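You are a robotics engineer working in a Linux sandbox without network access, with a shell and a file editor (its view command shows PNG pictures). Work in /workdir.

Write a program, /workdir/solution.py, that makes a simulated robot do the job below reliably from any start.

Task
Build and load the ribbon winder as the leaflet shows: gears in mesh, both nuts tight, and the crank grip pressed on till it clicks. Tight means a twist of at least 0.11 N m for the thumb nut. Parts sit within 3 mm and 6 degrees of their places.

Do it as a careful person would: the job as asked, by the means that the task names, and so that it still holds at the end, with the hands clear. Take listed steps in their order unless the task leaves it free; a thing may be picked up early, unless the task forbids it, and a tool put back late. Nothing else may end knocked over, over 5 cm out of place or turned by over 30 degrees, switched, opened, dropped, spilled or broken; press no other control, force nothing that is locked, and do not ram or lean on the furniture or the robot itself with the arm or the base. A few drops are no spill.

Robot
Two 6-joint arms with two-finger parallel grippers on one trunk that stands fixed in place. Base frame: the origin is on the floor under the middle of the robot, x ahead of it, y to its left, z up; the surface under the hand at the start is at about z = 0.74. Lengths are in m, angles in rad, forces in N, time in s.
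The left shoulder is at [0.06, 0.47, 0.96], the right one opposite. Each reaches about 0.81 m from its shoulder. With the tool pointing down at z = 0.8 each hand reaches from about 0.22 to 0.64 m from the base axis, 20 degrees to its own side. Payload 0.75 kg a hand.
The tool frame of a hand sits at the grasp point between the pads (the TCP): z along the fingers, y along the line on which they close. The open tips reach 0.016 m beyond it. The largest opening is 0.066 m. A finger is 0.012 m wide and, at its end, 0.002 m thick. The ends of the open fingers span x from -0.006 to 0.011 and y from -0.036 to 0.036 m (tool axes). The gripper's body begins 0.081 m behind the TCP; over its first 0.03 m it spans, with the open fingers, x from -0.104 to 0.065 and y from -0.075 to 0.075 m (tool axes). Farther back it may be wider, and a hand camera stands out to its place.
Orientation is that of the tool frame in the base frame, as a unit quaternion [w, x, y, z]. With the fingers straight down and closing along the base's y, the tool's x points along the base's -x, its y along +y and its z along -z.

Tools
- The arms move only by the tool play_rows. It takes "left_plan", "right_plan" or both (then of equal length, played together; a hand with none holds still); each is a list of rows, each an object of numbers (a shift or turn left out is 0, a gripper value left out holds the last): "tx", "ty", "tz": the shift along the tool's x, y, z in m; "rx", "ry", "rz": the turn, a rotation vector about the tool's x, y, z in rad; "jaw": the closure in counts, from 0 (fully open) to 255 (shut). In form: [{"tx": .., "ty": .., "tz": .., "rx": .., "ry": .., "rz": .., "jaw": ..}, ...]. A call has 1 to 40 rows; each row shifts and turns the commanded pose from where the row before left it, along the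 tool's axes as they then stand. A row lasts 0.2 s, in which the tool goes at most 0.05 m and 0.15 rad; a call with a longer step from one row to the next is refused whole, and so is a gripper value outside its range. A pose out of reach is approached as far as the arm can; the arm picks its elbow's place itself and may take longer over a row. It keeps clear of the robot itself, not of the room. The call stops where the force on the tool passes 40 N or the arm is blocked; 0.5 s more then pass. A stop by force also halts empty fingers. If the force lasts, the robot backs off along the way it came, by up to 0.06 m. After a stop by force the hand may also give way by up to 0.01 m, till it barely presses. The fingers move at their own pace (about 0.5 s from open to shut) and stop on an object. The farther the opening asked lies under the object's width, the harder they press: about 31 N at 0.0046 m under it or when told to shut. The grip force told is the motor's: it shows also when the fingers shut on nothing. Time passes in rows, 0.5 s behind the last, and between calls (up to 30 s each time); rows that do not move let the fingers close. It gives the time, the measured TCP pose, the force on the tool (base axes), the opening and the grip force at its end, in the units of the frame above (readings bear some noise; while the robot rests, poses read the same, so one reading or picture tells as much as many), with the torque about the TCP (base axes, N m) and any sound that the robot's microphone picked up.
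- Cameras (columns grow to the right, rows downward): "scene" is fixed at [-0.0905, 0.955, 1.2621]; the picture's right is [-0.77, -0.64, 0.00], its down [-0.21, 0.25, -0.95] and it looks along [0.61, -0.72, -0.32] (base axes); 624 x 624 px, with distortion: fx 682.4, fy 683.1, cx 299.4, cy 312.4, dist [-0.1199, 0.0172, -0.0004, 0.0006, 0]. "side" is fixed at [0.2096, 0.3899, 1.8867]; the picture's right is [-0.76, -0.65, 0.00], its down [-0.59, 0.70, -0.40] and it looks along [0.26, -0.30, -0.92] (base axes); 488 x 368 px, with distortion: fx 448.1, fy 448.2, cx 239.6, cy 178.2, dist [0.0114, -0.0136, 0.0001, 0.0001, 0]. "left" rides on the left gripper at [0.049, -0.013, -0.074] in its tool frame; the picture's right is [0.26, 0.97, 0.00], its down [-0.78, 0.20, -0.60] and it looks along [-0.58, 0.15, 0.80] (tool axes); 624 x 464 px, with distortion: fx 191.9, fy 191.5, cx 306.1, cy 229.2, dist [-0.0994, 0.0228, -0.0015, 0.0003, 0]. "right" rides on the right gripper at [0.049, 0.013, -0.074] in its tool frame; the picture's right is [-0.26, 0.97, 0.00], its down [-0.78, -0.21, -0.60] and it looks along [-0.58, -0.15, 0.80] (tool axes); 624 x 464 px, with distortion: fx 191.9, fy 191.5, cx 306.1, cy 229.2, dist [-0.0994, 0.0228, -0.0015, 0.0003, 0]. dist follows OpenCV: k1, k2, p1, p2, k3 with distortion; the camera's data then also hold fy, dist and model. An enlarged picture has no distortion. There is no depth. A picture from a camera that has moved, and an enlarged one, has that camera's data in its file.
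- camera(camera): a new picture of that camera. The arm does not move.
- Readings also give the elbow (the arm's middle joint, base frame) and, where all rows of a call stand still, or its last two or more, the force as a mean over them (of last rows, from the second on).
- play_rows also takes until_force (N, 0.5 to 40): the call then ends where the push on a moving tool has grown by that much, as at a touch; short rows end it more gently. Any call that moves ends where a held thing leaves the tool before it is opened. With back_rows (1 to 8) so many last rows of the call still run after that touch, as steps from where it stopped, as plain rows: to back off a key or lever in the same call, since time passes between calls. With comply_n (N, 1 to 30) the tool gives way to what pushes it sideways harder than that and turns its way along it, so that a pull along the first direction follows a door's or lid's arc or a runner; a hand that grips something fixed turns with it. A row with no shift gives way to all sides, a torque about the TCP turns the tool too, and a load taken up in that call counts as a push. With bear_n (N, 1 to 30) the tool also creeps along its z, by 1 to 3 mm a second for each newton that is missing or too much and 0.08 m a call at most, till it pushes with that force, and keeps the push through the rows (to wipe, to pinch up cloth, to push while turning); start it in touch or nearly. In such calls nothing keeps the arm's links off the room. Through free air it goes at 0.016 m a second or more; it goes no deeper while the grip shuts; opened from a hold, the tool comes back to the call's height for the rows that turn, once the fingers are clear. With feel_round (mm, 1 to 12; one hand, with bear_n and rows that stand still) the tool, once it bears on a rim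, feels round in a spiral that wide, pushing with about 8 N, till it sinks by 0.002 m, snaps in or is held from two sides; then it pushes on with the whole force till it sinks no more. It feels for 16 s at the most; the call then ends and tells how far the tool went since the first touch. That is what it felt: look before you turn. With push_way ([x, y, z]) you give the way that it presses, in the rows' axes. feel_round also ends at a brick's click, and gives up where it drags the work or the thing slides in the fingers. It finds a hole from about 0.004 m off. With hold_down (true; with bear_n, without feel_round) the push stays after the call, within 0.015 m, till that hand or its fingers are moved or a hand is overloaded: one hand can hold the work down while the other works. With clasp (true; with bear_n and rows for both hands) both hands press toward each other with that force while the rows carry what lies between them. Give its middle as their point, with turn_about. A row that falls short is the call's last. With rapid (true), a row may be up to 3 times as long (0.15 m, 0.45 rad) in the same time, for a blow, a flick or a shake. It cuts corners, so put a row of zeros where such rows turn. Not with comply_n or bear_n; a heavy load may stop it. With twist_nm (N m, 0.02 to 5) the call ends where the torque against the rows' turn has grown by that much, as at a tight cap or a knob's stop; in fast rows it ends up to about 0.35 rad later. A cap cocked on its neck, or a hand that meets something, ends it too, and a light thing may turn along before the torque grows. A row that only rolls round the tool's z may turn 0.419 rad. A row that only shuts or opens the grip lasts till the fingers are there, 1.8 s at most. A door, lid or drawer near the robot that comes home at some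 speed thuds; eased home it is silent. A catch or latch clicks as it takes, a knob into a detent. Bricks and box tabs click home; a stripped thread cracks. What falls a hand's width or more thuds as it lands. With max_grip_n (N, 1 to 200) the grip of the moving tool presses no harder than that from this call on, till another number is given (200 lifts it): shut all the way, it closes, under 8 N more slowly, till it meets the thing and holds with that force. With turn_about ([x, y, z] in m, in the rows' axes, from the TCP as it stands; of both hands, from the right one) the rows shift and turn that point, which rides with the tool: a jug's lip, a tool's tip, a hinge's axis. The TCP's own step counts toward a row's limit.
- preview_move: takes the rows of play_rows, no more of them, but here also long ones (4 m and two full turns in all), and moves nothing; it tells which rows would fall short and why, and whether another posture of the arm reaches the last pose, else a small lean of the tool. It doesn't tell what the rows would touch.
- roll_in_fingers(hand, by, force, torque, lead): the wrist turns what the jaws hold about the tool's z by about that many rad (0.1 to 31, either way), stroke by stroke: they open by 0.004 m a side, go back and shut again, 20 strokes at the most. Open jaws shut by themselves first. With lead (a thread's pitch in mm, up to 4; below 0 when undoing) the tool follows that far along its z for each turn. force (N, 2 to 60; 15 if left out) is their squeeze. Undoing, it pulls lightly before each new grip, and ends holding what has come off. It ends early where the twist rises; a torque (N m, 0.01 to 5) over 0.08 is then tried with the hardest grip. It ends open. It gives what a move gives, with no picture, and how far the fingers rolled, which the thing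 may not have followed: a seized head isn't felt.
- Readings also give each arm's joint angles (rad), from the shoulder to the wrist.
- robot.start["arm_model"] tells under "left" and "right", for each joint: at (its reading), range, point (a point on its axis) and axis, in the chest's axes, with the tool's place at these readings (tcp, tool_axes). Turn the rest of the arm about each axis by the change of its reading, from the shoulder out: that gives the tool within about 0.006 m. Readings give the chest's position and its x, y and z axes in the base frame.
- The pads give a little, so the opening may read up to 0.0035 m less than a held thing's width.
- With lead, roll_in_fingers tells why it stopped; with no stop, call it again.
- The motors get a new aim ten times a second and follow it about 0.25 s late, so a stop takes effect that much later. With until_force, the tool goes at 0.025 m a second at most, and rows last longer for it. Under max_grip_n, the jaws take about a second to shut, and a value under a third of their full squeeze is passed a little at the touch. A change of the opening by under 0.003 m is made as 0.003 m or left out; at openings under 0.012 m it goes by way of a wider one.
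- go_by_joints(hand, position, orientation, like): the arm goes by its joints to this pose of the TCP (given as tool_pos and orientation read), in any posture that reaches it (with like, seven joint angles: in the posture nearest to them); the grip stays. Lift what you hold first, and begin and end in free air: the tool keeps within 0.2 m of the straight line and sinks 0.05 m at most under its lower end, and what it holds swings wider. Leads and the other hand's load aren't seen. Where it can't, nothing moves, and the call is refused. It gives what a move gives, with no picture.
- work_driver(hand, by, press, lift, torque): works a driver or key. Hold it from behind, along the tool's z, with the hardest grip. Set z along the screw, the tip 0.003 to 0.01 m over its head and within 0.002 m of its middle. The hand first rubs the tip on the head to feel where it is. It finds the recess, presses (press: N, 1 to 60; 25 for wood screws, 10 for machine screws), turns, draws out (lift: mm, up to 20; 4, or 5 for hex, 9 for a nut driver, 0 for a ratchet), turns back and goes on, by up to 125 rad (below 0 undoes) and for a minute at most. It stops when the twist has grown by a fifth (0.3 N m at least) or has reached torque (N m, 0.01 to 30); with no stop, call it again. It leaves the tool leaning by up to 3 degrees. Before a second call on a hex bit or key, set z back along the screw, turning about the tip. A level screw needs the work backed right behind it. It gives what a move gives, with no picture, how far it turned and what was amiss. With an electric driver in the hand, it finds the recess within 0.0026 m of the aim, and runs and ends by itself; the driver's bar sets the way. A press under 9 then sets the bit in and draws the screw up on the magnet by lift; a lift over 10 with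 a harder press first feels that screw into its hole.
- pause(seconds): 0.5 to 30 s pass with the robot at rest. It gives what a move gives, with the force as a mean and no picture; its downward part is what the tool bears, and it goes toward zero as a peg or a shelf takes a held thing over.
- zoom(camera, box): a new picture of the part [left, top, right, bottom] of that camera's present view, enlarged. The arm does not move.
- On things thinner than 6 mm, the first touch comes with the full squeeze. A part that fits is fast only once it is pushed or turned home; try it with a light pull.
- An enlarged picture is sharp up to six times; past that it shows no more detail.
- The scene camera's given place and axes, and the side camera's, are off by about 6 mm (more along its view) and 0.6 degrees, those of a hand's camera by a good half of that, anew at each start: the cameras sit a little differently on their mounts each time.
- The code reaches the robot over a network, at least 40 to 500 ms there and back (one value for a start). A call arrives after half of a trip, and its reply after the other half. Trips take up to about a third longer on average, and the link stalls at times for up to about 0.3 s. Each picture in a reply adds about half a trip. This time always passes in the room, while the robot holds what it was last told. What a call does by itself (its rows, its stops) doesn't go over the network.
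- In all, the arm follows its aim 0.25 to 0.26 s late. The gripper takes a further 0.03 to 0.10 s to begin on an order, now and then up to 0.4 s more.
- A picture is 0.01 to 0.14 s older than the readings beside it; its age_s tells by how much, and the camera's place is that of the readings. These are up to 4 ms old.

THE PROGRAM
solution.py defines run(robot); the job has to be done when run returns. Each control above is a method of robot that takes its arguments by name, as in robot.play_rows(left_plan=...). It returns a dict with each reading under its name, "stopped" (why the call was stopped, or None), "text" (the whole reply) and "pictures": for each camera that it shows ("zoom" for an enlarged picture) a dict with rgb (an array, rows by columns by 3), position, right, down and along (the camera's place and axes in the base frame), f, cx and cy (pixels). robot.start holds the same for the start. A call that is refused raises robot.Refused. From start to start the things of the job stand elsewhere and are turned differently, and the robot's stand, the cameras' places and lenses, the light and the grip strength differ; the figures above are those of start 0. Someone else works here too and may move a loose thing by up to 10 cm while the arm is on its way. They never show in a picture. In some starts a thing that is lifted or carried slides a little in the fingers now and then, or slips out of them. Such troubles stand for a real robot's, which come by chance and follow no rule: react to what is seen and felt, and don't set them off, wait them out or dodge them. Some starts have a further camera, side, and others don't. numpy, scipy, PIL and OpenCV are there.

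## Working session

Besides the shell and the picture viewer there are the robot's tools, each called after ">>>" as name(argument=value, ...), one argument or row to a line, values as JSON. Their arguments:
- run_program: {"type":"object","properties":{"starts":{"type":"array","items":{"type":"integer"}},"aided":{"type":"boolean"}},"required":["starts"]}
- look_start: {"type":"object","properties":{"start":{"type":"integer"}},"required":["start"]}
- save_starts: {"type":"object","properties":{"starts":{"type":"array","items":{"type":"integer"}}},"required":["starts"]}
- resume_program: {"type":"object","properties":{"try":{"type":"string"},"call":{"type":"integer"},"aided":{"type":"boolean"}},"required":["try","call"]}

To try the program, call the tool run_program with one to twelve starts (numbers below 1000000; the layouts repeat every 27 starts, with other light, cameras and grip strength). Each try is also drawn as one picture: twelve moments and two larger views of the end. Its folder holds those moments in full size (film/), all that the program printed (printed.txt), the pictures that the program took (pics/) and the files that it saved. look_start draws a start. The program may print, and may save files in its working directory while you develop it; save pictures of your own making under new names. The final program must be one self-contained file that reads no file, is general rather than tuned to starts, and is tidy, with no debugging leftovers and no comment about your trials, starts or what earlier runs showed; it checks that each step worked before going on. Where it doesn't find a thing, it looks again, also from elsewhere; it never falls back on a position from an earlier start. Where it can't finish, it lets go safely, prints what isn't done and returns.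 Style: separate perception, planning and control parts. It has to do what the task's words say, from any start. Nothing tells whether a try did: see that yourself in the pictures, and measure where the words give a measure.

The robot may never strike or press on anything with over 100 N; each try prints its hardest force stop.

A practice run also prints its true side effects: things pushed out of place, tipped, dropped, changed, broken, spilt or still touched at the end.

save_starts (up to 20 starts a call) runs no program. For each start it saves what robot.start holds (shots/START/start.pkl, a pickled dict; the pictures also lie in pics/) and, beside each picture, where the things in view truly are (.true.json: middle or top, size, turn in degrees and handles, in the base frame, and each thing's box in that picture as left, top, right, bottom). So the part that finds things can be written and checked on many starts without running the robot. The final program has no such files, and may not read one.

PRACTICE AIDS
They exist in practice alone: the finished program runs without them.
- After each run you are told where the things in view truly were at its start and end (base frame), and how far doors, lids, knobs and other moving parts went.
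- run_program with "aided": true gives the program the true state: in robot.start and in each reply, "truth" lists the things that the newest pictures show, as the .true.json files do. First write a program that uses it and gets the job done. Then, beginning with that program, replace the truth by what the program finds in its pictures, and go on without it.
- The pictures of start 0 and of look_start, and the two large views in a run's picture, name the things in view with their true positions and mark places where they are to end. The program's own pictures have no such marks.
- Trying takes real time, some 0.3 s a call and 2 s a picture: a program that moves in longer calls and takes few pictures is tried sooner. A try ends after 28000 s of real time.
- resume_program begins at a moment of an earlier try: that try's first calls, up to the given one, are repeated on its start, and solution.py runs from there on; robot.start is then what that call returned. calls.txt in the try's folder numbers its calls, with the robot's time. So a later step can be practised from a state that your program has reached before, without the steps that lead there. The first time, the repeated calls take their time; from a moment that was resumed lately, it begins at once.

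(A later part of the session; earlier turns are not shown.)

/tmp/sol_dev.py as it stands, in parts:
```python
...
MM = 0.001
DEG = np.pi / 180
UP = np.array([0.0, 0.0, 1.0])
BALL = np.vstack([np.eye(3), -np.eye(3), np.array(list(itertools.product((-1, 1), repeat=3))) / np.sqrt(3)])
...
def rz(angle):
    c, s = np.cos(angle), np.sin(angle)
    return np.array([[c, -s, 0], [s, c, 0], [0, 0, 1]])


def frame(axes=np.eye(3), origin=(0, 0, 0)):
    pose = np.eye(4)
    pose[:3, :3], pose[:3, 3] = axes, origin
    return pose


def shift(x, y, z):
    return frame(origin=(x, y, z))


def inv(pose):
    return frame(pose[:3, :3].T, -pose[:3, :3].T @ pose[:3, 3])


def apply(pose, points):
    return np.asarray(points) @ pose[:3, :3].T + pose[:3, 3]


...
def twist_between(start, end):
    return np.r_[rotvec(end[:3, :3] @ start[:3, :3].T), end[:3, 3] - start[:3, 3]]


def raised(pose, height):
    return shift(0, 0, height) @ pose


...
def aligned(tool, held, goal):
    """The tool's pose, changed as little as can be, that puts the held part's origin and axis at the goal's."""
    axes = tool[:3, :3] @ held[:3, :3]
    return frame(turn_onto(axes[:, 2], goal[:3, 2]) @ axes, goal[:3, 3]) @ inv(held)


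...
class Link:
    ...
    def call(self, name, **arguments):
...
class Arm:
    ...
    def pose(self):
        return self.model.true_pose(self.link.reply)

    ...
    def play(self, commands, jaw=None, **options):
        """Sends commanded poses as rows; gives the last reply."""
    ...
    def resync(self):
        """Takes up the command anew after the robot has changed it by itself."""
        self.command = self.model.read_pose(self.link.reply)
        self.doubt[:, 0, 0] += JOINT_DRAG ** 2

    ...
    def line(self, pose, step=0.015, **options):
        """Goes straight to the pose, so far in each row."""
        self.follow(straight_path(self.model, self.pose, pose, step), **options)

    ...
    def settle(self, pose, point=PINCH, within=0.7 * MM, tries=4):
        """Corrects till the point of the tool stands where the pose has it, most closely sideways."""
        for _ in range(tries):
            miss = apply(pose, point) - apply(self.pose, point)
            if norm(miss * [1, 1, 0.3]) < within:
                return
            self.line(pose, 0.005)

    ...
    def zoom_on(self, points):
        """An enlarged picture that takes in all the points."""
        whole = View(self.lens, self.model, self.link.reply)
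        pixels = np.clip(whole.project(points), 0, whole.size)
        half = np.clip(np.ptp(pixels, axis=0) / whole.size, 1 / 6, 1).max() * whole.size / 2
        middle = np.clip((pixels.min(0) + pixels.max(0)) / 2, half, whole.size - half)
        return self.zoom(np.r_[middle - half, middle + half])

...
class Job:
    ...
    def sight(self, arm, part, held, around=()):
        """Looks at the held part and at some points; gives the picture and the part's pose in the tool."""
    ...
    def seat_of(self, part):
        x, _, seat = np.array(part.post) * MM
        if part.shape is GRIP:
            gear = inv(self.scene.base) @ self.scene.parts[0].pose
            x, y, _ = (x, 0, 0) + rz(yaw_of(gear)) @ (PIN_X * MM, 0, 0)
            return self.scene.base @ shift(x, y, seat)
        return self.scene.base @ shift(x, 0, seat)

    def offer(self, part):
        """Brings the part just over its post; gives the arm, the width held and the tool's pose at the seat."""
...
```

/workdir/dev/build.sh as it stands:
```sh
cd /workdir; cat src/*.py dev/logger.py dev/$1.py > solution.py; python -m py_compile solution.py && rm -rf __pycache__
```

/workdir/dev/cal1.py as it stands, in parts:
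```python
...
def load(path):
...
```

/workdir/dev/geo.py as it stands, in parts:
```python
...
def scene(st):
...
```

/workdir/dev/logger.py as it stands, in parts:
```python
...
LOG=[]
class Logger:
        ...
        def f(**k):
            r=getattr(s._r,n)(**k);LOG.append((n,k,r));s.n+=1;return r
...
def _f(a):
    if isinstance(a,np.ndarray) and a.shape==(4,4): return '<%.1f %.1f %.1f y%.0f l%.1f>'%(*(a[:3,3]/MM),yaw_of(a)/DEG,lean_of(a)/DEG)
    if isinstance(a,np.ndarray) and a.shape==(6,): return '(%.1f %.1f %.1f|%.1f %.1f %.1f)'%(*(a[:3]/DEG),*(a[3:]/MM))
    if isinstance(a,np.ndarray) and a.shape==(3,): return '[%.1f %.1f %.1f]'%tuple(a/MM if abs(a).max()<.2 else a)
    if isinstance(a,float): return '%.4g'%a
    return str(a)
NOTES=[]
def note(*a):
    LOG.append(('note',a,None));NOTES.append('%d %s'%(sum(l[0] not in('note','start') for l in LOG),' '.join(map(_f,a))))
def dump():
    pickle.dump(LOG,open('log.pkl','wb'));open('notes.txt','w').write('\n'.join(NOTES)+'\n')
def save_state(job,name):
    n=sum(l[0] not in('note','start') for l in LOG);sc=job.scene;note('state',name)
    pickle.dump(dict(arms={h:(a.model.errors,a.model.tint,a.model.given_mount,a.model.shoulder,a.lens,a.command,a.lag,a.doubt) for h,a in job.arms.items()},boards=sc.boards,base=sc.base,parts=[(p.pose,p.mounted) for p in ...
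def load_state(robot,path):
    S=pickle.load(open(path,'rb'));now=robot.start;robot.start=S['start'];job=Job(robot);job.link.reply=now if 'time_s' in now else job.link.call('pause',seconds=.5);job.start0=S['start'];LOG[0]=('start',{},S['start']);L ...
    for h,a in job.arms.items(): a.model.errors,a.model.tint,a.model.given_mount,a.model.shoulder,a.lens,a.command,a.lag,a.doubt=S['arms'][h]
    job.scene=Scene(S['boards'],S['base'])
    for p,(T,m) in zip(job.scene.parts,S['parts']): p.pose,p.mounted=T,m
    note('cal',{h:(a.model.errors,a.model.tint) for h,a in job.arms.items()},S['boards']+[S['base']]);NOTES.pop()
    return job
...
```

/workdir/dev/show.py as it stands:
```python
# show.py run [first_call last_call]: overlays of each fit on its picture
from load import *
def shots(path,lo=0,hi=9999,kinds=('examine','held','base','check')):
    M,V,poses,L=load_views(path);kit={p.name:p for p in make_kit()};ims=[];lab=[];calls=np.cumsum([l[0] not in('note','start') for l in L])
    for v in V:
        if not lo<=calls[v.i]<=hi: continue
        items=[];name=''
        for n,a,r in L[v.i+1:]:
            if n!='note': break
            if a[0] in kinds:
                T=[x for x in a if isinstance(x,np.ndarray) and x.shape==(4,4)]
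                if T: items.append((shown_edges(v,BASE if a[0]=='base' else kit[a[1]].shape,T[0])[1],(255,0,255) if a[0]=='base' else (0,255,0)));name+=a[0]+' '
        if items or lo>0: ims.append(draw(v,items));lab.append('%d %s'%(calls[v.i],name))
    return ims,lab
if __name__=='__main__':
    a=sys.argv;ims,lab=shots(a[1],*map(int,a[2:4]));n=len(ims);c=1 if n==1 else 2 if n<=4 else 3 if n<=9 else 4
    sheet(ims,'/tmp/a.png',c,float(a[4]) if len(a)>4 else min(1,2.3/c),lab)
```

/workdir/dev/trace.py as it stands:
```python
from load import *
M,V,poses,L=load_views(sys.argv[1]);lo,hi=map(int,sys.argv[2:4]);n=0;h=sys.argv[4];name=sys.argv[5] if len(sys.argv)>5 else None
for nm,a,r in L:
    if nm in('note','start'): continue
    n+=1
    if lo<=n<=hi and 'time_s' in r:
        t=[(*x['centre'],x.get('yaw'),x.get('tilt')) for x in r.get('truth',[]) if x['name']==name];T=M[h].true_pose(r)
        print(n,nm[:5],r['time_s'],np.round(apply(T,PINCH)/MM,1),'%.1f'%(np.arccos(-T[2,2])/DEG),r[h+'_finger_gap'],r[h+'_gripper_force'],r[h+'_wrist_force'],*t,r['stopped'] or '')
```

```bash
cd /workdir; head -3 runs/014_start1/calls.txt | cut -c1-200; sed -n 110,116p runs/014_start1/calls.txt | cut -c1-200; wc -l runs/014_start1/calls.txt; python - <<'E'
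import pickle
L=pickle.load(open('runs/014_start1/log.pkl','rb'))
r=L[-1][2]
for t in r['truth']: print(t)
E
```

```text
1 3.7 s play_rows
2 6.2 s play_rows
3 6.3 s zoom
110 219.7 s play_rows
111 222.0 s play_rows
112 222.2 s zoom
113 224.4 s play_rows
114 226.2 s play_rows
115 227.8 s play_rows
116 229.5 s play_rows
163 runs/014_start1/calls.txt
{'name': 'winder base', 'centre': [0.376, -0.015, 0.783], 'size': [0.225, 0.1, 0.085], 'yaw': -124.0, 'tilt': 0, 'foot_top_z': [0.74, 0.825]}
{'name': 'large gear', 'centre': [0.337, -0.076, 0.765], 'size': [0.064, 0.064, 0.024], 'yaw': -79.0, 'tilt': 0, 'foot_top_z': [0.753, 0.777]}
{'name': 'small gear', 'centre': [0.363, -0.035, 0.762], 'size': [0.039, 0.039, 0.018], 'yaw': -45.0, 'tilt': 0, 'foot_top_z': [0.753, 0.771]}
{'name': 'geared spindle', 'centre': [0.62, 0.248, 0.785], 'size': [0.057, 0.057, 0.063], 'yaw': -88.0, 'tilt': 0, 'foot_top_z': [0.754, 0.817]}
{'name': 'empty core', 'centre': [0.532, 0.243, 0.766], 'size': [0.04, 0.04, 0.025], 'yaw': -96.0, 'tilt': 0, 'foot_top_z': [0.754, 0.779]}
{'name': 'top flange', 'centre': [0.616, 0.353, 0.76], 'size': [0.057, 0.057, 0.012], 'yaw': -88.0, 'tilt': 0, 'foot_top_z': [0.754, 0.766]}
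{'name': 'supply roll', 'centre': [0.537, 0.33, 0.766], 'size': [0.057, 0.057, 0.025], 'yaw': -104.0, 'tilt': 0, 'foot_top_z': [0.754, 0.779]}
{'name': 'thumb nut', 'centre': [0.44, -0.257, 0.76], 'size': [0.025, 0.025, 0.013], 'yaw': -3.0, 'tilt': 0, 'foot_top_z': [0.754, 0.767]}
{'name': 'thumb nut', 'centre': [0.532, -0.26, 0.76], 'size': [0.025, 0.025, 0.013], 'yaw': -123.0, 'tilt': 0, 'foot_top_z': [0.754, 0.767]}
{'name': 'crank grip', 'centre': [0.385, -0.268, 0.747], 'size': [0.015, 0.015, 0.05], 'yaw': -176.0, 'tilt': 89, 'foot_top_z': [0.739, 0.755]}
{'name': 'gear board', 'centre': [0.555, -0.25, 0.747], 'size': [0.23, 0.26, 0.014], 'yaw': -90.0, 'tilt': 0, 'foot_top_z': [0.74, 0.754]}
{'name': 'spool board', 'centre': [0.553, 0.296, 0.747], 'size': [0.23, 0.26, 0.014], 'yaw': -88.0, 'tilt': 0, 'foot_top_z': [0.74, 0.754]}
{'name': 'winder leaflet', 'centre': [0.818, 0.059, 0.873], 'size': [0.42, 0.193, 0.265], 'yaw': -94.0, 'tilt': 0, 'foot_top_z': [0.74, 1.005]}
```

```bash
cd /workdir; python - <<'E'
s=open('dev/logger.py').read()
s=s.replace("NOTES=[]\n","NOTES=[];N0=[0]\ndef ncalls(): return N0[0]+sum(l[0] not in('note','start') for l in LOG)\n")
s=s.replace("NOTES.append('%d %s'%(sum(l[0] not in('note','start') for l in LOG),","NOTES.append('%d %s'%(ncalls(),")
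s=s.replace("def save_state(job,name):\n    n=sum(l[0] not in('note','start') for l in LOG);","def save_state(job,name,extra=None):\n    n=ncalls();")
s=s.replace("start=job.start0),","start=job.start0,n=n,extra=extra,reply=job.link.reply),")
s=s.replace("def load_state(robot,path):","def load_state(robot,path,n=None):")
s=s.replace("job.link.reply=now if 'time_s' in now else job.link.call('pause',seconds=.5);","job.link.reply=now if 'time_s' in now else S.get('reply') or job.link.call('pause',seconds=.5);job.extra=S.get('extra');")
s=s.replace("LOG.append(('pause',{},job.link.reply))","LOG.append(('pause',{},job.link.reply));N0[0]=S.get('n',n)-1;note('n0',N0[0]);NOTES.pop()")
s+='''
def truth(job,name):
    return [(*t['centre'],t.get('yaw'),t.get('tilt')) for t in job.link.reply.get('truth',[]) if t['name']==name]
def guarded(f):
    def run(robot):
        try: f(Logger(robot))
        except Exception:
            import traceback;print(traceback.format_exc()[-900:])
        finally: dump()
    return run
'''
open('dev/logger.py','w').write(s)
s=open('dev/show.py').read()
s=s.replace("calls=np.cumsum([l[0] not in('note','start') for l in L])","calls=np.cumsum([l[0] not in('note','start') for l in L])+n0(L)")
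open('dev/show.py','w').write(s)
s=open('dev/trace.py').read().replace("n=0;h=","n=n0(L);h=")
open('dev/trace.py','w').write(s)
open('dev/load.py','a').write("def n0(L): return next((a[1] for n,a,r in L if n=='note' and a[0]=='n0'),0)\n")
E
cat > dev/e11.py <<'E'
@guarded
def run(robot):
    job=load_state(robot,'/workdir/runs/012_start1/state_small.pkl',112)
    arm,width,held,seated,rise=job.offer(job.scene.parts[2])
    save_state(job,'offer',(arm.side,width,held,seated,rise));print('\n'.join(NOTES))
E
sh dev/build.sh e11
```

```text
(no output)
```

>>> resume_program(
  try="012_start1",
  call=112,
  aided=true,
)

```text
start 1: the program ran to its end; ended at 258 s after 17 calls; force stops 0; side effects: winder spindle is still touched; picture: runs/015_start1/film.png
truly, at the start (base frame, m): winder base middle [0.545, 0.011, 0.783], turned -114.0 degrees; large gear middle [0.615, -0.205, 0.766], turned -90.0 degrees; small gear middle [0.62, -0.31, 0.763], turned -90.0 degrees; geared spindle middle [0.62, 0.248, 0.785], turned -88.0 degrees; empty core middle [0.532, 0.243, 0.766], turned -96.0 degrees; top flange middle [0.616, 0.353, 0.76], turned -88.0 degrees; supply roll middle [0.537, 0.33, 0.766], turned -104.0 degrees; thumb nut middle [0.44, -0.257, 0.76], turned -3.0 degrees; thumb nut middle [0.532, -0.26, 0.76], turned -123.0 degrees; crank grip middle [0.385, -0.268, 0.747], turned -176.0 degrees; gear board middle [0.555, -0.25, 0.747], turned -90.0 degrees; spool board middle [0.553, 0.296, 0.747], turned -88.0 degrees
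truly, at the end (base frame, m): winder base middle [0.376, -0.015, 0.783], turned -124.0 degrees; large gear middle [0.337, -0.076, 0.765], turned -79.0 degrees; small gear middle [0.363, -0.035, 0.762], turned -45.0 degrees; geared spindle middle [0.381, -0.011, 0.86], turned -116.0 degrees; empty core middle [0.532, 0.243, 0.766], turned -96.0 degrees; top flange middle [0.616, 0.353, 0.76], turned -88.0 degrees; supply roll middle [0.537, 0.33, 0.766], turned -104.0 degrees; thumb nut middle [0.44, -0.257, 0.76], turned -3.0 degrees; thumb nut middle [0.532, -0.26, 0.76], turned -123.0 degrees; crank grip middle [0.385, -0.268, 0.747], turned -176.0 degrees; gear board middle [0.555, -0.25, 0.747], turned -90.0 degrees; hair clip box middle [0.31, -0.655, 0.756], turned -90.0 degrees; shipping label middle [0.415, -0.7, 0.815], turned -90.0 degrees; satin petal box middle [0.21, -0.655, 0.755], turned -91.0 degrees; label feeder middle [0.441, -0.7, 0.777], turned -90.0 degrees; spool board middle [0.553, 0.296, 0.747], turned -88.0 degrees
116 examine geared spindle 0.69 <617.1 244.6 755.4 y0 l0.3>
120 take geared spindle (-0.1 -0.1 -0.0|0.7 0.7 1.0)
121 gap 0.009
124 held geared spindle 0.71 <379.2 -13.6 837.1 y-28 l1.6>
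124 base 0.58 <373.2 -17.3 740.7 y-124 l0.3> (-0.2 0.3 -0.1|0.8 0.7 0.7)
129 offer [0.3 0.5 3.2]
129 state offer
```

```bash
cd /workdir; cat > dev/e12.py <<'E'
@guarded
def run(robot):
    job=load_state(robot,'/workdir/runs/015_start1/state_offer.pkl');side,width,held,seated,rise=job.extra;a=job.arms[side];p=job.scene.parts[2]
    def st(n): print(n,job.link.reply['time_s'],_f(apply(inv(job.seat_of(p))@a.pose,held[:3,3])-rise*UP),_f(twist_between(seated,a.pose)[:3]/DEG*MM),a.force,truth(job,p.name))
    st('0');a.line(shift(0,.002,0)@raised(seated,rise+.002));st('off')
    r=job.link.call('play_rows',**{side+'_plan':[{}]*2},bear_n=3,feel_round=5,push_way=(-UP@a.pose[:3,:3]).tolist())
    st('felt');print(r['stopped'],[l for l in r['text'].split('\n') if not l.startswith(('left_','right_','chest'))])
E
sh dev/build.sh e12
```

```text
(no output)
```

>>> resume_program(
  try="015_start1",
  call=129,
  aided=true,
)

```text
start 1: the program ran to its end; ended at 269 s after 2 calls; force stops 0; side effects: winder spindle is still touched; picture: runs/016_start1/film.png
truly, at the start (base frame, m): winder base middle [0.545, 0.011, 0.783], turned -114.0 degrees; large gear middle [0.615, -0.205, 0.766], turned -90.0 degrees; small gear middle [0.62, -0.31, 0.763], turned -90.0 degrees; geared spindle middle [0.62, 0.248, 0.785], turned -88.0 degrees; empty core middle [0.532, 0.243, 0.766], turned -96.0 degrees; top flange middle [0.616, 0.353, 0.76], turned -88.0 degrees; supply roll middle [0.537, 0.33, 0.766], turned -104.0 degrees; thumb nut middle [0.44, -0.257, 0.76], turned -3.0 degrees; thumb nut middle [0.532, -0.26, 0.76], turned -123.0 degrees; crank grip middle [0.385, -0.268, 0.747], turned -176.0 degrees; gear board middle [0.555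, -0.25, 0.747], turned -90.0 degrees; spool board middle [0.553, 0.296, 0.747], turned -88.0 degrees
truly, at the end (base frame, m): winder base middle [0.376, -0.015, 0.783], turned -124.0 degrees; large gear middle [0.337, -0.076, 0.765], turned -79.0 degrees; small gear middle [0.363, -0.035, 0.762], turned -45.0 degrees; geared spindle middle [0.382, -0.011, 0.837], turned -118.0 degrees; empty core middle [0.532, 0.243, 0.766], turned -96.0 degrees; top flange middle [0.616, 0.353, 0.76], turned -88.0 degrees; supply roll middle [0.537, 0.33, 0.766], turned -104.0 degrees; thumb nut middle [0.44, -0.257, 0.76], turned -3.0 degrees; thumb nut middle [0.532, -0.26, 0.76], turned -123.0 degrees; crank grip middle [0.385, -0.268, 0.747], turned -176.0 degrees; gear board middle [0.555, -0.25, 0.747], turned -90.0 degrees; hair clip box middle [0.31, -0.655, 0.756], turned -90.0 degrees; shipping label middle [0.415, -0.7, 0.815], turned -90.0 degrees; satin petal box middle [0.21, -0.655, 0.755], turned -91.0 degrees; spool board middle [0.553, 0.296, 0.747], turned -88.0 degrees; label feeder middle [0.441, -0.7, 0.777], turned -90.0 degrees
0 258.1 [0.2 0.5 3.4] [-0.3 -0.2 0.1] [-0.2 -0.1 -0.6] [(0.381, -0.011, 0.86, -116.0, 1)]
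off 259.7 [-1.1 -0.4 2.9] [0.1 -0.2 -0.1] [ 2.3 -2.   0.5] [(0.381, -0.009, 0.86, -117.0, 1)]
felt 268.6 [1.2 4.0 -20.1] [-1.0 -1.0 -0.0] [-1.7  0.8  0.7] [(0.382, -0.011, 0.837, -118.0, 5)]
stopped in row 2 (left hand): it sank and bears again, or is held from two sides; the commanded pose is now the measured one ['time_s: 268.6', "left joints allow a turn about the tool's z of: [3.142, -2.793]", 'the left tool went since the first touch: [-0.0013, -0.0002, -0.0199]', 'stopped in row 2 (left hand): it sank and bears again, or is held from two sides; the commanded pose is now the measured one']
```

```bash
cd /workdir; cat > dev/e13.py <<'E'
@guarded
def run(robot):
    job=load_state(robot,'/workdir/runs/012_start1/state_small.pkl',112);p=job.scene.parts[2];p.pinch=(10,31)
    a,width,held,seated,rise=job.offer(p);side=a.side
    save_state(job,'offer',(a.side,width,held,seated,rise));print('\n'.join(NOTES),'tilt',np.arccos(-seated[2,2])/DEG)
    def st(n): print(n,job.link.reply['time_s'],_f(apply(inv(job.seat_of(p))@a.pose,held[:3,3])-rise*UP),_f(twist_between(seated,a.pose)[:3]/DEG*MM),a.force,truth(job,p.name))
    for bear,off in ((1,(0,2.5)),(1,(2.5,0)),(1,(0,-2.5)),(3,(-2.5,0)),(3,(0,2.5))):
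        a.settle(shift(off[0]*MM,off[1]*MM,0)@raised(seated,rise+.002),held[:3,3]);st('off')
        r=job.link.call('play_rows',**{side+'_plan':[{}]*2},bear_n=bear,feel_round=5,push_way=(-UP@a.pose[:3,:3]).tolist());a.resync()
        st('  felt %d'%bear);print('  ',r['stopped'][21:70] if r['stopped'] else None)
        _,h2=job.sight(a,p,held);print('   pivot',_f(twist_between(held,h2)));held=h2
        seated=aligned(seated,held,job.seat_of(p));z=apply(inv(job.seat_of(p))@a.pose,held[:3,3])[2]
        a.line(raised(seated,z+.002),.004,free=False);a.line(raised(seated,rise+.006),.006)
        _,h2=job.sight(a,p,held);print('   pivot after lift',_f(twist_between(held,h2)));held=h2
        seated=aligned(seated,held,job.seat_of(p))
E
sh dev/build.sh e13
```

```text
(no output)
```

>>> resume_program(
  try="012_start1",
  call=112,
  aided=true,
)

```text
start 1: the program ran to its end; ended at 366 s after 61 calls; force stops 0; side effects: winder spindle is still touched; picture: runs/017_start1/film.png
truly, at the start (base frame, m): winder base middle [0.545, 0.011, 0.783], turned -114.0 degrees; large gear middle [0.615, -0.205, 0.766], turned -90.0 degrees; small gear middle [0.62, -0.31, 0.763], turned -90.0 degrees; geared spindle middle [0.62, 0.248, 0.785], turned -88.0 degrees; empty core middle [0.532, 0.243, 0.766], turned -96.0 degrees; top flange middle [0.616, 0.353, 0.76], turned -88.0 degrees; supply roll middle [0.537, 0.33, 0.766], turned -104.0 degrees; thumb nut middle [0.44, -0.257, 0.76], turned -3.0 degrees; thumb nut middle [0.532, -0.26, 0.76], turned -123.0 degrees; crank grip middle [0.385, -0.268, 0.747], turned -176.0 degrees; gear board middle [0.555, -0.25, 0.747], turned -90.0 degrees; spool board middle [0.553, 0.296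, 0.747], turned -88.0 degrees
truly, at the end (base frame, m): winder base middle [0.376, -0.015, 0.783], turned -124.0 degrees; large gear middle [0.337, -0.076, 0.765], turned -79.0 degrees; small gear middle [0.363, -0.035, 0.762], turned -45.0 degrees; geared spindle middle [0.381, -0.01, 0.862], turned -121.0 degrees; empty core middle [0.532, 0.243, 0.766], turned -96.0 degrees; top flange middle [0.616, 0.353, 0.76], turned -88.0 degrees; supply roll middle [0.537, 0.33, 0.766], turned -104.0 degrees; thumb nut middle [0.44, -0.257, 0.76], turned -3.0 degrees; thumb nut middle [0.532, -0.26, 0.76], turned -123.0 degrees; crank grip middle [0.385, -0.268, 0.747], turned -176.0 degrees; gear board middle [0.555, -0.25, 0.747], turned -90.0 degrees; hair clip box middle [0.31, -0.655, 0.756], turned -90.0 degrees; shipping label middle [0.415, -0.7, 0.815], turned -90.0 degrees; satin petal box middle [0.21, -0.655, 0.755], turned -91.0 degrees; label feeder middle [0.441, -0.7, 0.777], turned -90.0 degrees; spool board middle [0.553, 0.296, 0.747], turned -88.0 degrees
116 examine geared spindle 0.63 <617.3 244.5 755.3 y0 l0.3>
123 take geared spindle (0.2 0.5 0.2|-1.1 0.1 -0.4)
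124 gap 0.009
127 held geared spindle 0.66 <378.1 -11.1 836.0 y-27 l0.7>
127 base 0.6 <373.2 -17.3 740.4 y-124 l0.4> (-0.2 0.3 -0.1|0.8 0.7 0.5)
132 offer [-0.7 -0.9 -0.6]
132 state offer tilt 10.14652260200599
off 271.7 [-1.8 -1.4 2.5] [0.1 0.0 0.0] [ 0.9  0.4 -0.1] [(0.381, -0.008, 0.859, -119.0, 1)]
  felt 1 283.9 [0.5 -1.5 -16.0] [-1.4 -1.6 -0.0] [-0.2  0.3  0.3] [(0.379, -0.009, 0.84, -119.0, 4)]
   t hand): it sank and bears again, or is held from
   pivot (-0.4 -0.9 0.1|-0.9 0.3 -0.2)
   pivot after lift (0.1 0.3 -0.0|0.1 -0.1 -0.0)
off 292.1 [-0.5 1.4 1.9] [0.1 0.2 -0.0] [-0.6  2.5 -0.5] [(0.383, -0.01, 0.858, -120.0, 1)]
  felt 1 305.9 [1.1 1.1 -15.6] [-0.9 -0.7 -0.1] [-0.2  1.4 -0.5] [(0.381, -0.011, 0.841, -120.0, 1)]
   t hand): it sank and bears again, or is held from
   pivot (-0.3 1.8 0.0|1.4 0.2 -0.3)
   pivot after lift (0.0 -0.0 -0.0|0.0 -0.0 0.0)
off 314.8 [2.4 1.6 0.9] [0.1 -0.0 0.1] [ 2.2 -3.7 -0.8] [(0.381, -0.013, 0.857, -120.0, 1)]
  felt 1 327.2 [0.7 -0.6 -18.7] [-0.9 -1.6 0.3] [-0.7  0.4 -0.6] [(0.38, -0.01, 0.838, -119.0, 1)]
   t hand): it sank and bears again, or is held from
   pivot (-0.2 -0.3 0.0|-0.2 0.1 0.0)
   pivot after lift (0.0 -0.0 -0.0|0.0 -0.0 -0.0)
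off 338.2 [1.2 -1.9 1.1] [0.1 -0.1 -0.1] [ 3.4 -3.1  0.1] [(0.379, -0.01, 0.857, -120.0, 1)]
  felt 3 344.5 [0.9 1.9 -22.8] [-0.8 -1.0 0.1] [-2.8  3.2 -0.3] [(0.381, -0.011, 0.833, -121.0, 4)]
   t hand): it sank and bears again, or is held from
   pivot (-0.7 1.7 0.1|1.4 0.3 -0.9)
   pivot after lift (0.7 2.1 -0.2|1.2 -0.2 0.3)
off 354.6 [-1.9 -2.2 1.8] [0.2 -0.1 -0.0] [-0.9  1.6 -1.3] [(0.381, -0.007, 0.858, -121.0, 1)]
  felt 3 361.3 [0.9 1.3 -31.3] [-1.5 -1.0 -0.1] [0.2 1.7 0.2] [(0.381, -0.01, 0.825, -121.0, 2)]
   t hand): it sank and bears again, or is held from
   pivot (0.1 2.9 -0.1|1.8 -0.1 -0.6)
   pivot after lift (0.1 0.2 -0.1|0.1 -0.1 -0.1)
```

```bash
cd /workdir; cat >> dev/logger.py <<'E'
def extra_text(r): return [l for l in r['text'].split('\n') if not l.startswith(('left_','right_','chest','time_s')) and 'joints allow' not in l]
E
cat > dev/e14.py <<'E'
@guarded
def run(robot):
    job=load_state(robot,'/workdir/runs/012_start1/state_small.pkl',112);p=job.scene.parts[6]
    a,width,held,seated,rise=job.offer(p);side=a.side
    save_state(job,'offer',(a.side,width,held,seated,rise));print('\n'.join(NOTES),'tilt',np.arccos(-seated[2,2])/DEG,_f(held),np.round(a.lag.T*1000,1))
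    def st(n): print(n,job.link.reply['time_s'],_f(apply(inv(job.seat_of(p))@a.pose,held[:3,3])-rise*UP),_f(twist_between(seated,a.pose)[:3]/DEG*MM),a.force,a.gap,job.link.reply[side+'_ft_torque'],truth(job,p.name.replace('crank','thumb')))
    st('0')
    r=job.link.call('play_rows',**{side+'_plan':[{}]*2},bear_n=1,feel_round=4,push_way=(-UP@a.pose[:3,:3]).tolist());a.resync()
    st('felt');print(extra_text(r));job.sight(a,p,held);save_state(job,'felt',(a.side,width,held,seated,rise))
    for i in range(2):
        r=job.link.call('roll_in_fingers',hand=side,by=12.,lead=.8,torque=.15);st('rolled');print(r['stopped'],extra_text(r),[k for k in r if not k.startswith(('left','right'))]);a.zoom_on(p.centre+.03*BALL)
E
sh dev/build.sh e14
```

```text
(no output)
```

>>> resume_program(
  try="012_start1",
  call=112,
  aided=true,
)

```text
start 1: the program ran to its end; ended at 293 s after 20 calls; force stops 0; side effects: winder base is still touched; picture: runs/018_start1/film.png
truly, at the start (base frame, m): winder base middle [0.545, 0.011, 0.783], turned -114.0 degrees; large gear middle [0.615, -0.205, 0.766], turned -90.0 degrees; small gear middle [0.62, -0.31, 0.763], turned -90.0 degrees; geared spindle middle [0.62, 0.248, 0.785], turned -88.0 degrees; empty core middle [0.532, 0.243, 0.766], turned -96.0 degrees; top flange middle [0.616, 0.353, 0.76], turned -88.0 degrees; supply roll middle [0.537, 0.33, 0.766], turned -104.0 degrees; thumb nut middle [0.44, -0.257, 0.76], turned -3.0 degrees; thumb nut middle [0.532, -0.26, 0.76], turned -123.0 degrees; crank grip middle [0.385, -0.268, 0.747], turned -176.0 degrees; gear board middle [0.555, -0.25, 0.747], turned -90.0 degrees; spool board middle [0.553, 0.296, 0.747], turned -88.0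 degrees
truly, at the end (base frame, m): winder base middle [0.377, -0.015, 0.783], turned -124.0 degrees; large gear middle [0.336, -0.075, 0.765], turned -79.0 degrees; small gear middle [0.363, -0.035, 0.762], turned -45.0 degrees; geared spindle middle [0.62, 0.248, 0.785], turned -88.0 degrees; empty core middle [0.532, 0.243, 0.766], turned -96.0 degrees; top flange middle [0.616, 0.353, 0.76], turned -88.0 degrees; supply roll middle [0.537, 0.33, 0.766], turned -104.0 degrees; thumb nut middle [0.384, -0.07, 0.756], turned -43.0 degrees; thumb nut middle [0.532, -0.26, 0.76], turned -123.0 degrees; crank grip middle [0.385, -0.268, 0.747], turned -176.0 degrees; gear board middle [0.555, -0.25, 0.747], turned -90.0 degrees; spool board middle [0.553, 0.296, 0.747], turned -88.0 degrees
115 examine crank nut 0.7 <435.1 -259.2 752.6 y0 l0.1>
118 take crank nut (0.1 -0.2 0.0|0.3 -0.1 0.7)
119 gap 0.0238
122 held crank nut 0.72 <333.5 -82.1 791.6 y32 l3.0>
122 base 0.49 <372.6 -18.8 740.7 y-124 l0.0> (-0.0 -0.0 -0.2|0.2 -0.8 0.8)
126 offer [-0.4 -0.3 3.1]
126 state offer tilt 2.5849180135074836 <0.1 -0.3 23.6 y-156 l177.4> [[  0.1 -10.1  -0.9   4.    0.4  -5.8]
 [  1.9  21.3   5.6   7.9   6.6   7. ]]
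0 247.1 [-0.4 -0.3 3.1] [-0.0 0.0 0.0] [ 0.  -0.2 -1.2] 0.0238 [-0.06, 0.09, -0.02] [(0.336, -0.076, 0.798, 31.0, 3), (0.532, -0.26, 0.76, -123.0, 0)]
felt 268.8 [-8.2 -0.8 -2.9] [1.2 -0.9 0.2] [-5.7 -6.3  3.6] 0.0238 [0.12, -0.07, -0.02] [(0.339, -0.07, 0.793, 32.0, 4), (0.532, -0.26, 0.76, -123.0, 0)]
['the right tool went since the first touch: [0.0007, 0.0026, -0.0012]']
rolled 290.0 [-3.7 4.9 -7.7] [2.6 2.5 -58.1] [-1.4 -1.2  2.3] 0.0 [-0.04, 0.06, 0.02] [(0.384, -0.07, 0.756, -43.0, 180), (0.532, -0.26, 0.76, -123.0, 0)]
the grip shut on nothing ['fingers rolled: 2.618', 'strokes: 2', 'stopped: the grip shut on nothing'] ['stopped', 'text', 'time_s', 'chest position', 'chest axes', 'fingers rolled', 'strokes', 'truth', 'pictures']
rolled 292.5 [-3.8 4.9 -7.8] [2.6 2.4 -58.0] [-1.1 -0.3  2.3] 0.0 [-0.04, 0.06, 0.0] [(0.384, -0.07, 0.756, -43.0, 180), (0.532, -0.26, 0.76, -123.0, 0)]
the jaws are shut, and hold nothing ['fingers rolled: 0.0', 'strokes: 0', 'stopped: the jaws are shut, and hold nothing'] ['stopped', 'text', 'time_s', 'chest position', 'chest axes', 'fingers rolled', 'strokes', 'truth', 'pictures']
```

```bash
cd /workdir; python dev/show.py runs/018_start1 115 128 1.0
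```

```text
(no output)
```

View /tmp/a.png

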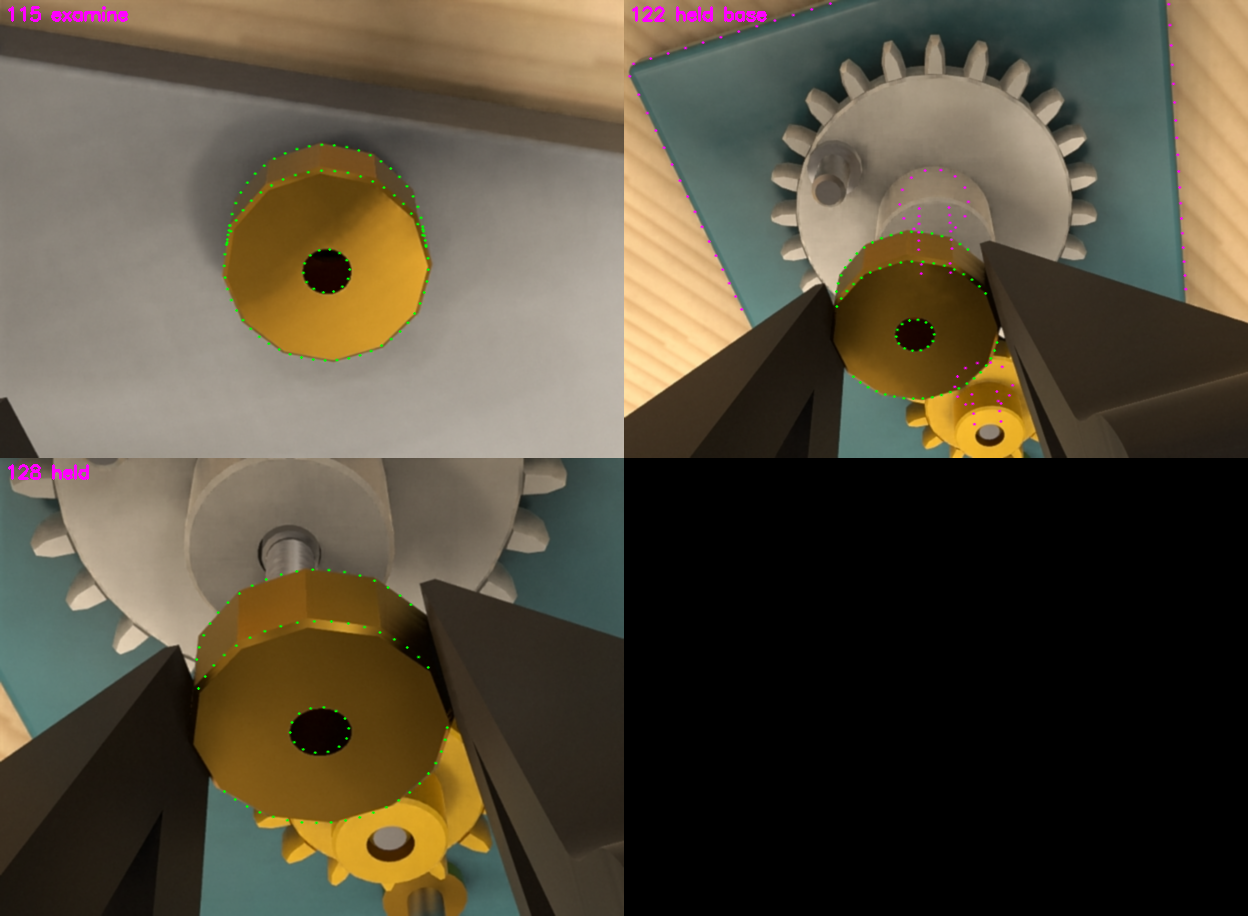

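```bash
cd /workdir; cat > dev/e15.py <<'E'
@guarded
def run(robot):
    job=load_state(robot,'/workdir/runs/018_start1/state_offer.pkl');side,width,held,seated,rise=job.extra;a=job.arms[side];p=job.scene.parts[6]
    def st(n): print(n,job.link.reply['time_s'],_f(apply(inv(job.seat_of(p))@a.pose,held[:3,3])-rise*UP),_f(twist_between(seated,a.pose)[:3]/DEG*MM),a.force,a.gap,job.link.reply[side+'_ft_torque'],truth(job,'thumb nut')[0])
    st('0')
    for z in (0,-2,-4,-6): a.line(raised(seated,rise+z*MM),.003,free=False);st('down')
    job.sight(a,p,held)
    for d in ((3,0),(-3,0),(0,3),(0,-3),(0,0)): a.line(shift(d[0]*MM,d[1]*MM,0)@raised(seated,rise-.004),.003,free=False);st('side')
    job.sight(a,p,held)
    a.play([a.command@frame(rz(x)) for x in (.5,1,1.5,2,2.5)]);st('turn')
    job.sight(a,p,held)
    a.line(raised(a.pose,.006),free=False);st('pull')
E
sh dev/build.sh e15
```

```text
(no output)
```

>>> resume_program(
  try="018_start1",
  call=126,
  aided=true,
)

```text
start 1: the program ran to its end; ended at 270 s after 14 calls; force stops 0; side effects: winder nut0 is still touched; picture: runs/019_start1/film.png
truly, at the start (base frame, m): winder base middle [0.545, 0.011, 0.783], turned -114.0 degrees; large gear middle [0.615, -0.205, 0.766], turned -90.0 degrees; small gear middle [0.62, -0.31, 0.763], turned -90.0 degrees; geared spindle middle [0.62, 0.248, 0.785], turned -88.0 degrees; empty core middle [0.532, 0.243, 0.766], turned -96.0 degrees; top flange middle [0.616, 0.353, 0.76], turned -88.0 degrees; supply roll middle [0.537, 0.33, 0.766], turned -104.0 degrees; thumb nut middle [0.44, -0.257, 0.76], turned -3.0 degrees; thumb nut middle [0.532, -0.26, 0.76], turned -123.0 degrees; crank grip middle [0.385, -0.268, 0.747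], turned -176.0 degrees; gear board middle [0.555, -0.25, 0.747], turned -90.0 degrees; spool board middle [0.553, 0.296, 0.747], turned -88.0 degrees
truly, at the end (base frame, m): winder base middle [0.376, -0.015, 0.783], turned -124.0 degrees; large gear middle [0.337, -0.076, 0.765], turned -79.0 degrees; small gear middle [0.363, -0.035, 0.762], turned -45.0 degrees; geared spindle middle [0.62, 0.248, 0.785], turned -88.0 degrees; empty core middle [0.532, 0.243, 0.766], turned -96.0 degrees; top flange middle [0.616, 0.353, 0.76], turned -88.0 degrees; supply roll middle [0.537, 0.33, 0.766], turned -104.0 degrees; thumb nut middle [0.337, -0.074, 0.796], turned -110.0 degrees; thumb nut middle [0.532, -0.26, 0.76], turned -123.0 degrees; crank grip middle [0.385, -0.268, 0.747], turned -176.0 degrees; gear board middle [0.555, -0.25, 0.747], turned -90.0 degrees; spool board middle [0.553, 0.296, 0.747], turned -88.0 degrees
0 247.1 [0.1 0.5 2.9] [-0.2 -0.1 -0.1] [-1.5 -2.8 -2. ] 0.0238 [0.13, -0.05, -0.01] (0.336, -0.077, 0.799, 29.0, 3)
down 248.6 [-0.9 -0.8 1.3] [0.1 -0.0 -0.1] [-0.9 -1.4 -0.4] 0.0238 [0.03, -0.08, 0.0] (0.335, -0.076, 0.797, 29.0, 3)
down 250.4 [-1.2 -0.5 -0.7] [0.2 0.0 0.2] [-2.3 -3.3 -1.5] 0.0238 [0.14, -0.1, 0.02] (0.336, -0.075, 0.796, 30.0, 3)
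down 252.3 [-1.9 -0.2 -3.7] [0.3 -0.3 0.2] [ 0.8  1.8 -0.6] 0.0238 [-0.06, -0.03, -0.02] (0.336, -0.075, 0.793, 30.0, 3)
down 253.8 [-0.6 0.3 -4.8] [0.1 0.1 0.0] [ 2.6  2.7 -1.6] 0.0238 [-0.12, 0.12, -0.04] (0.336, -0.076, 0.792, 30.0, 3)
side 255.6 [-0.9 1.8 -4.1] [-0.0 0.0 0.3] [-2.1 -2.6 -0.6] 0.0238 [0.07, -0.08, 0.01] (0.337, -0.077, 0.792, 30.0, 3)
side 257.7 [1.0 -1.5 -3.3] [0.2 -0.4 0.2] [ 1.6 -0.4  0. ] 0.0238 [0.15, -0.16, 0.01] (0.334, -0.076, 0.793, 30.0, 3)
side 259.6 [-2.4 -2.1 -3.1] [-0.2 0.1 0.1] [-0.4 -0.9 -0.8] 0.0238 [-0.17, 0.06, 0.03] (0.335, -0.074, 0.793, 30.0, 3)
side 261.7 [0.6 0.3 -3.6] [0.6 -0.1 0.3] [ 0.8  1.6 -0.4] 0.0238 [0.04, 0.08, -0.01] (0.335, -0.078, 0.792, 30.0, 3)
side 263.1 [0.4 0.3 -3.0] [-0.1 -0.1 0.0] [-2.1 -2.9 -2. ] 0.0238 [0.08, -0.14, 0.0] (0.336, -0.077, 0.793, 30.0, 3)
turn 268.1 [-0.7 -0.5 -2.4] [4.0 5.0 -142.8] [-0.5  0.  -0.1] 0.0238 [-0.08, 0.11, -0.06] (0.336, -0.076, 0.791, -110.0, 2)
pull 270.0 [-2.0 -0.8 2.9] [4.3 5.0 -142.4] [ 3.6  5.4 -0.6] 0.0238 [-0.13, 0.12, 0.01] (0.337, -0.074, 0.797, -110.0, 2)
```

```bash
cd /workdir; cat > dev/e15.py <<'E'
@guarded
def run(robot):
    job=load_state(robot,'/workdir/runs/018_start1/state_offer.pkl');side,width,held,seated,rise=job.extra;a=job.arms[side];p=job.scene.parts[6]
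    def st(n): print(n,job.link.reply['time_s'],_f(apply(inv(job.seat_of(p))@a.pose,held[:3,3])-rise*UP),_f(twist_between(seated,a.pose)[:3]/DEG*MM),a.force,a.gap,job.link.reply[side+'_ft_torque'],truth(job,'thumb nut')[0])
    a.play([a.command@frame(rz(x)) for x in (-.5,-1,-1.5,-2)]);seated=seated@frame(rz(-2));a.settle(raised(seated,rise+.001));st('0')
    for z in (-2,-4,-6,-8,-10,-12): a.line(raised(seated,rise+z*MM),.003,free=False);st('down')
    job.sight(a,p,held)
    for i in range(2): a.play([a.command@frame(rz(x)) for x in (.5,1,1.5,2)]);st('turn')
    job.sight(a,p,held)
    a.line(raised(a.pose,.006),free=False);st('pull')
    a.line(raised(a.pose,-.002),free=False);st('back')
    for i in range(2):
        r=job.link.call('roll_in_fingers',hand=side,by=31.,lead=.8,torque=.15);st('rolled');print(r['stopped'],extra_text(r));a.zoom_on(p.centre+.03*BALL)
E
sh dev/build.sh e15
```

```text
(no output)
```

>>> resume_program(
  try="018_start1",
  call=126,
  aided=true,
)

```text
start 1: the program ran to its end; ended at 411 s after 19 calls; force stops 0; side effects: winder gear is still touched; picture: runs/020_start1/film.png
truly, at the start (base frame, m): winder base middle [0.545, 0.011, 0.783], turned -114.0 degrees; large gear middle [0.615, -0.205, 0.766], turned -90.0 degrees; small gear middle [0.62, -0.31, 0.763], turned -90.0 degrees; geared spindle middle [0.62, 0.248, 0.785], turned -88.0 degrees; empty core middle [0.532, 0.243, 0.766], turned -96.0 degrees; top flange middle [0.616, 0.353, 0.76], turned -88.0 degrees; supply roll middle [0.537, 0.33, 0.766], turned -104.0 degrees; thumb nut middle [0.44, -0.257, 0.76], turned -3.0 degrees; thumb nut middle [0.532, -0.26, 0.76], turned -123.0 degrees; crank grip middle [0.385, -0.268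, 0.747], turned -176.0 degrees; gear board middle [0.555, -0.25, 0.747], turned -90.0 degrees; spool board middle [0.553, 0.296, 0.747], turned -88.0 degrees
truly, at the end (base frame, m): winder base middle [0.375, -0.021, 0.783], turned -123.0 degrees; large gear middle [0.337, -0.081, 0.765], turned -147.0 degrees; small gear middle [0.362, -0.04, 0.762], turned 76.0 degrees; geared spindle middle [0.62, 0.248, 0.785], turned -88.0 degrees; empty core middle [0.532, 0.243, 0.766], turned -96.0 degrees; top flange middle [0.616, 0.353, 0.76], turned -88.0 degrees; supply roll middle [0.537, 0.33, 0.766], turned -104.0 degrees; thumb nut middle [0.336, -0.081, 0.788], turned -41.0 degrees; thumb nut middle [0.532, -0.26, 0.76], turned -123.0 degrees; crank grip middle [0.385, -0.268, 0.747], turned -176.0 degrees; gear board middle [0.555, -0.25, 0.747], turned -90.0 degrees; spool board middle [0.553, 0.296, 0.747], turned -88.0 degrees
0 253.9 [-0.4 -0.5 1.9] [-0.2 0.1 -0.2] [ 0.2 -0.2 -1.2] 0.0238 [-0.03, 0.05, -0.02] (0.336, -0.076, 0.798, 144.0, 2)
down 255.8 [-1.1 -0.6 -2.6] [0.2 -0.0 -0.0] [ 3.3  3.8 -1.2] 0.0238 [-0.06, 0.13, -0.01] (0.336, -0.076, 0.794, 144.0, 3)
down 257.4 [0.5 -0.9 -3.7] [-0.1 -0.0 0.1] [ 1.2  1.7 -1.2] 0.0238 [-0.14, 0.04, 0.01] (0.335, -0.077, 0.792, 144.0, 3)
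down 258.9 [-0.4 -0.7 -4.6] [0.1 -0.0 0.1] [-1.4 -0.6 -1.9] 0.0238 [0.03, -0.11, 0.02] (0.336, -0.076, 0.792, 144.0, 3)
down 260.8 [-1.7 -0.2 -7.2] [0.1 -0.3 0.2] [-2.5 -3.6 -4.2] 0.0238 [0.16, -0.15, 0.01] (0.337, -0.076, 0.789, 145.0, 0)
down 262.7 [-2.2 -0.2 -7.2] [0.3 -0.2 -0.1] [-2.4 -2.   2.1] 0.0238 [0.07, -0.04, 0.02] (0.337, -0.075, 0.789, 145.0, 1)
down 264.6 [-2.2 0.0 -7.3] [0.2 -0.4 0.3] [-0.6  0.   3.8] 0.0238 [0.03, -0.04, 0.04] (0.337, -0.075, 0.789, 145.0, 1)
turn 268.8 [-1.8 0.5 -7.4] [3.5 4.2 -114.2] [0.7 1.  0. ] 0.0238 [-0.16, 0.1, 0.02] (0.337, -0.076, 0.789, 32.0, 0)
turn 272.6 [-1.1 0.3 -7.4] [-3.6 -5.1 131.3] [-0.3 -1.7  3.5] 0.0238 [-0.23, 0.1, 0.04] (0.337, -0.076, 0.788, -82.0, 0)
pull 274.5 [1.1 0.1 -7.1] [-3.5 -4.4 131.5] [-0.3 -1.4 -9.6] 0.0238 [0.09, -0.09, 0.03] (0.336, -0.077, 0.789, -82.0, 0)
back 275.9 [1.2 0.3 -7.5] [-3.8 -4.2 131.5] [-2.  -3.4  0.6] 0.0238 [0.03, 0.13, 0.02] (0.336, -0.077, 0.788, -82.0, 0)
rolled 340.2 [2.9 -3.0 -33.7] [-2.0 -3.2 134.6] [-6.5 -4.8 12.1] 0.0464 [-0.05, 0.06, -0.06] (0.336, -0.078, 0.788, -36.0, 0)
the grip shut on nothing ['fingers rolled: 5.55', 'strokes: 3', 'stopped: the grip shut on nothing']
rolled 410.8 [3.0 -3.0 -33.0] [0.4 -1.9 96.8] [1.4 2.7 0.9] 0.0659 [-0.11, 0.13, -0.04] (0.336, -0.081, 0.788, -41.0, 0)
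None ['fingers rolled: 2.653', 'strokes: 4']
```

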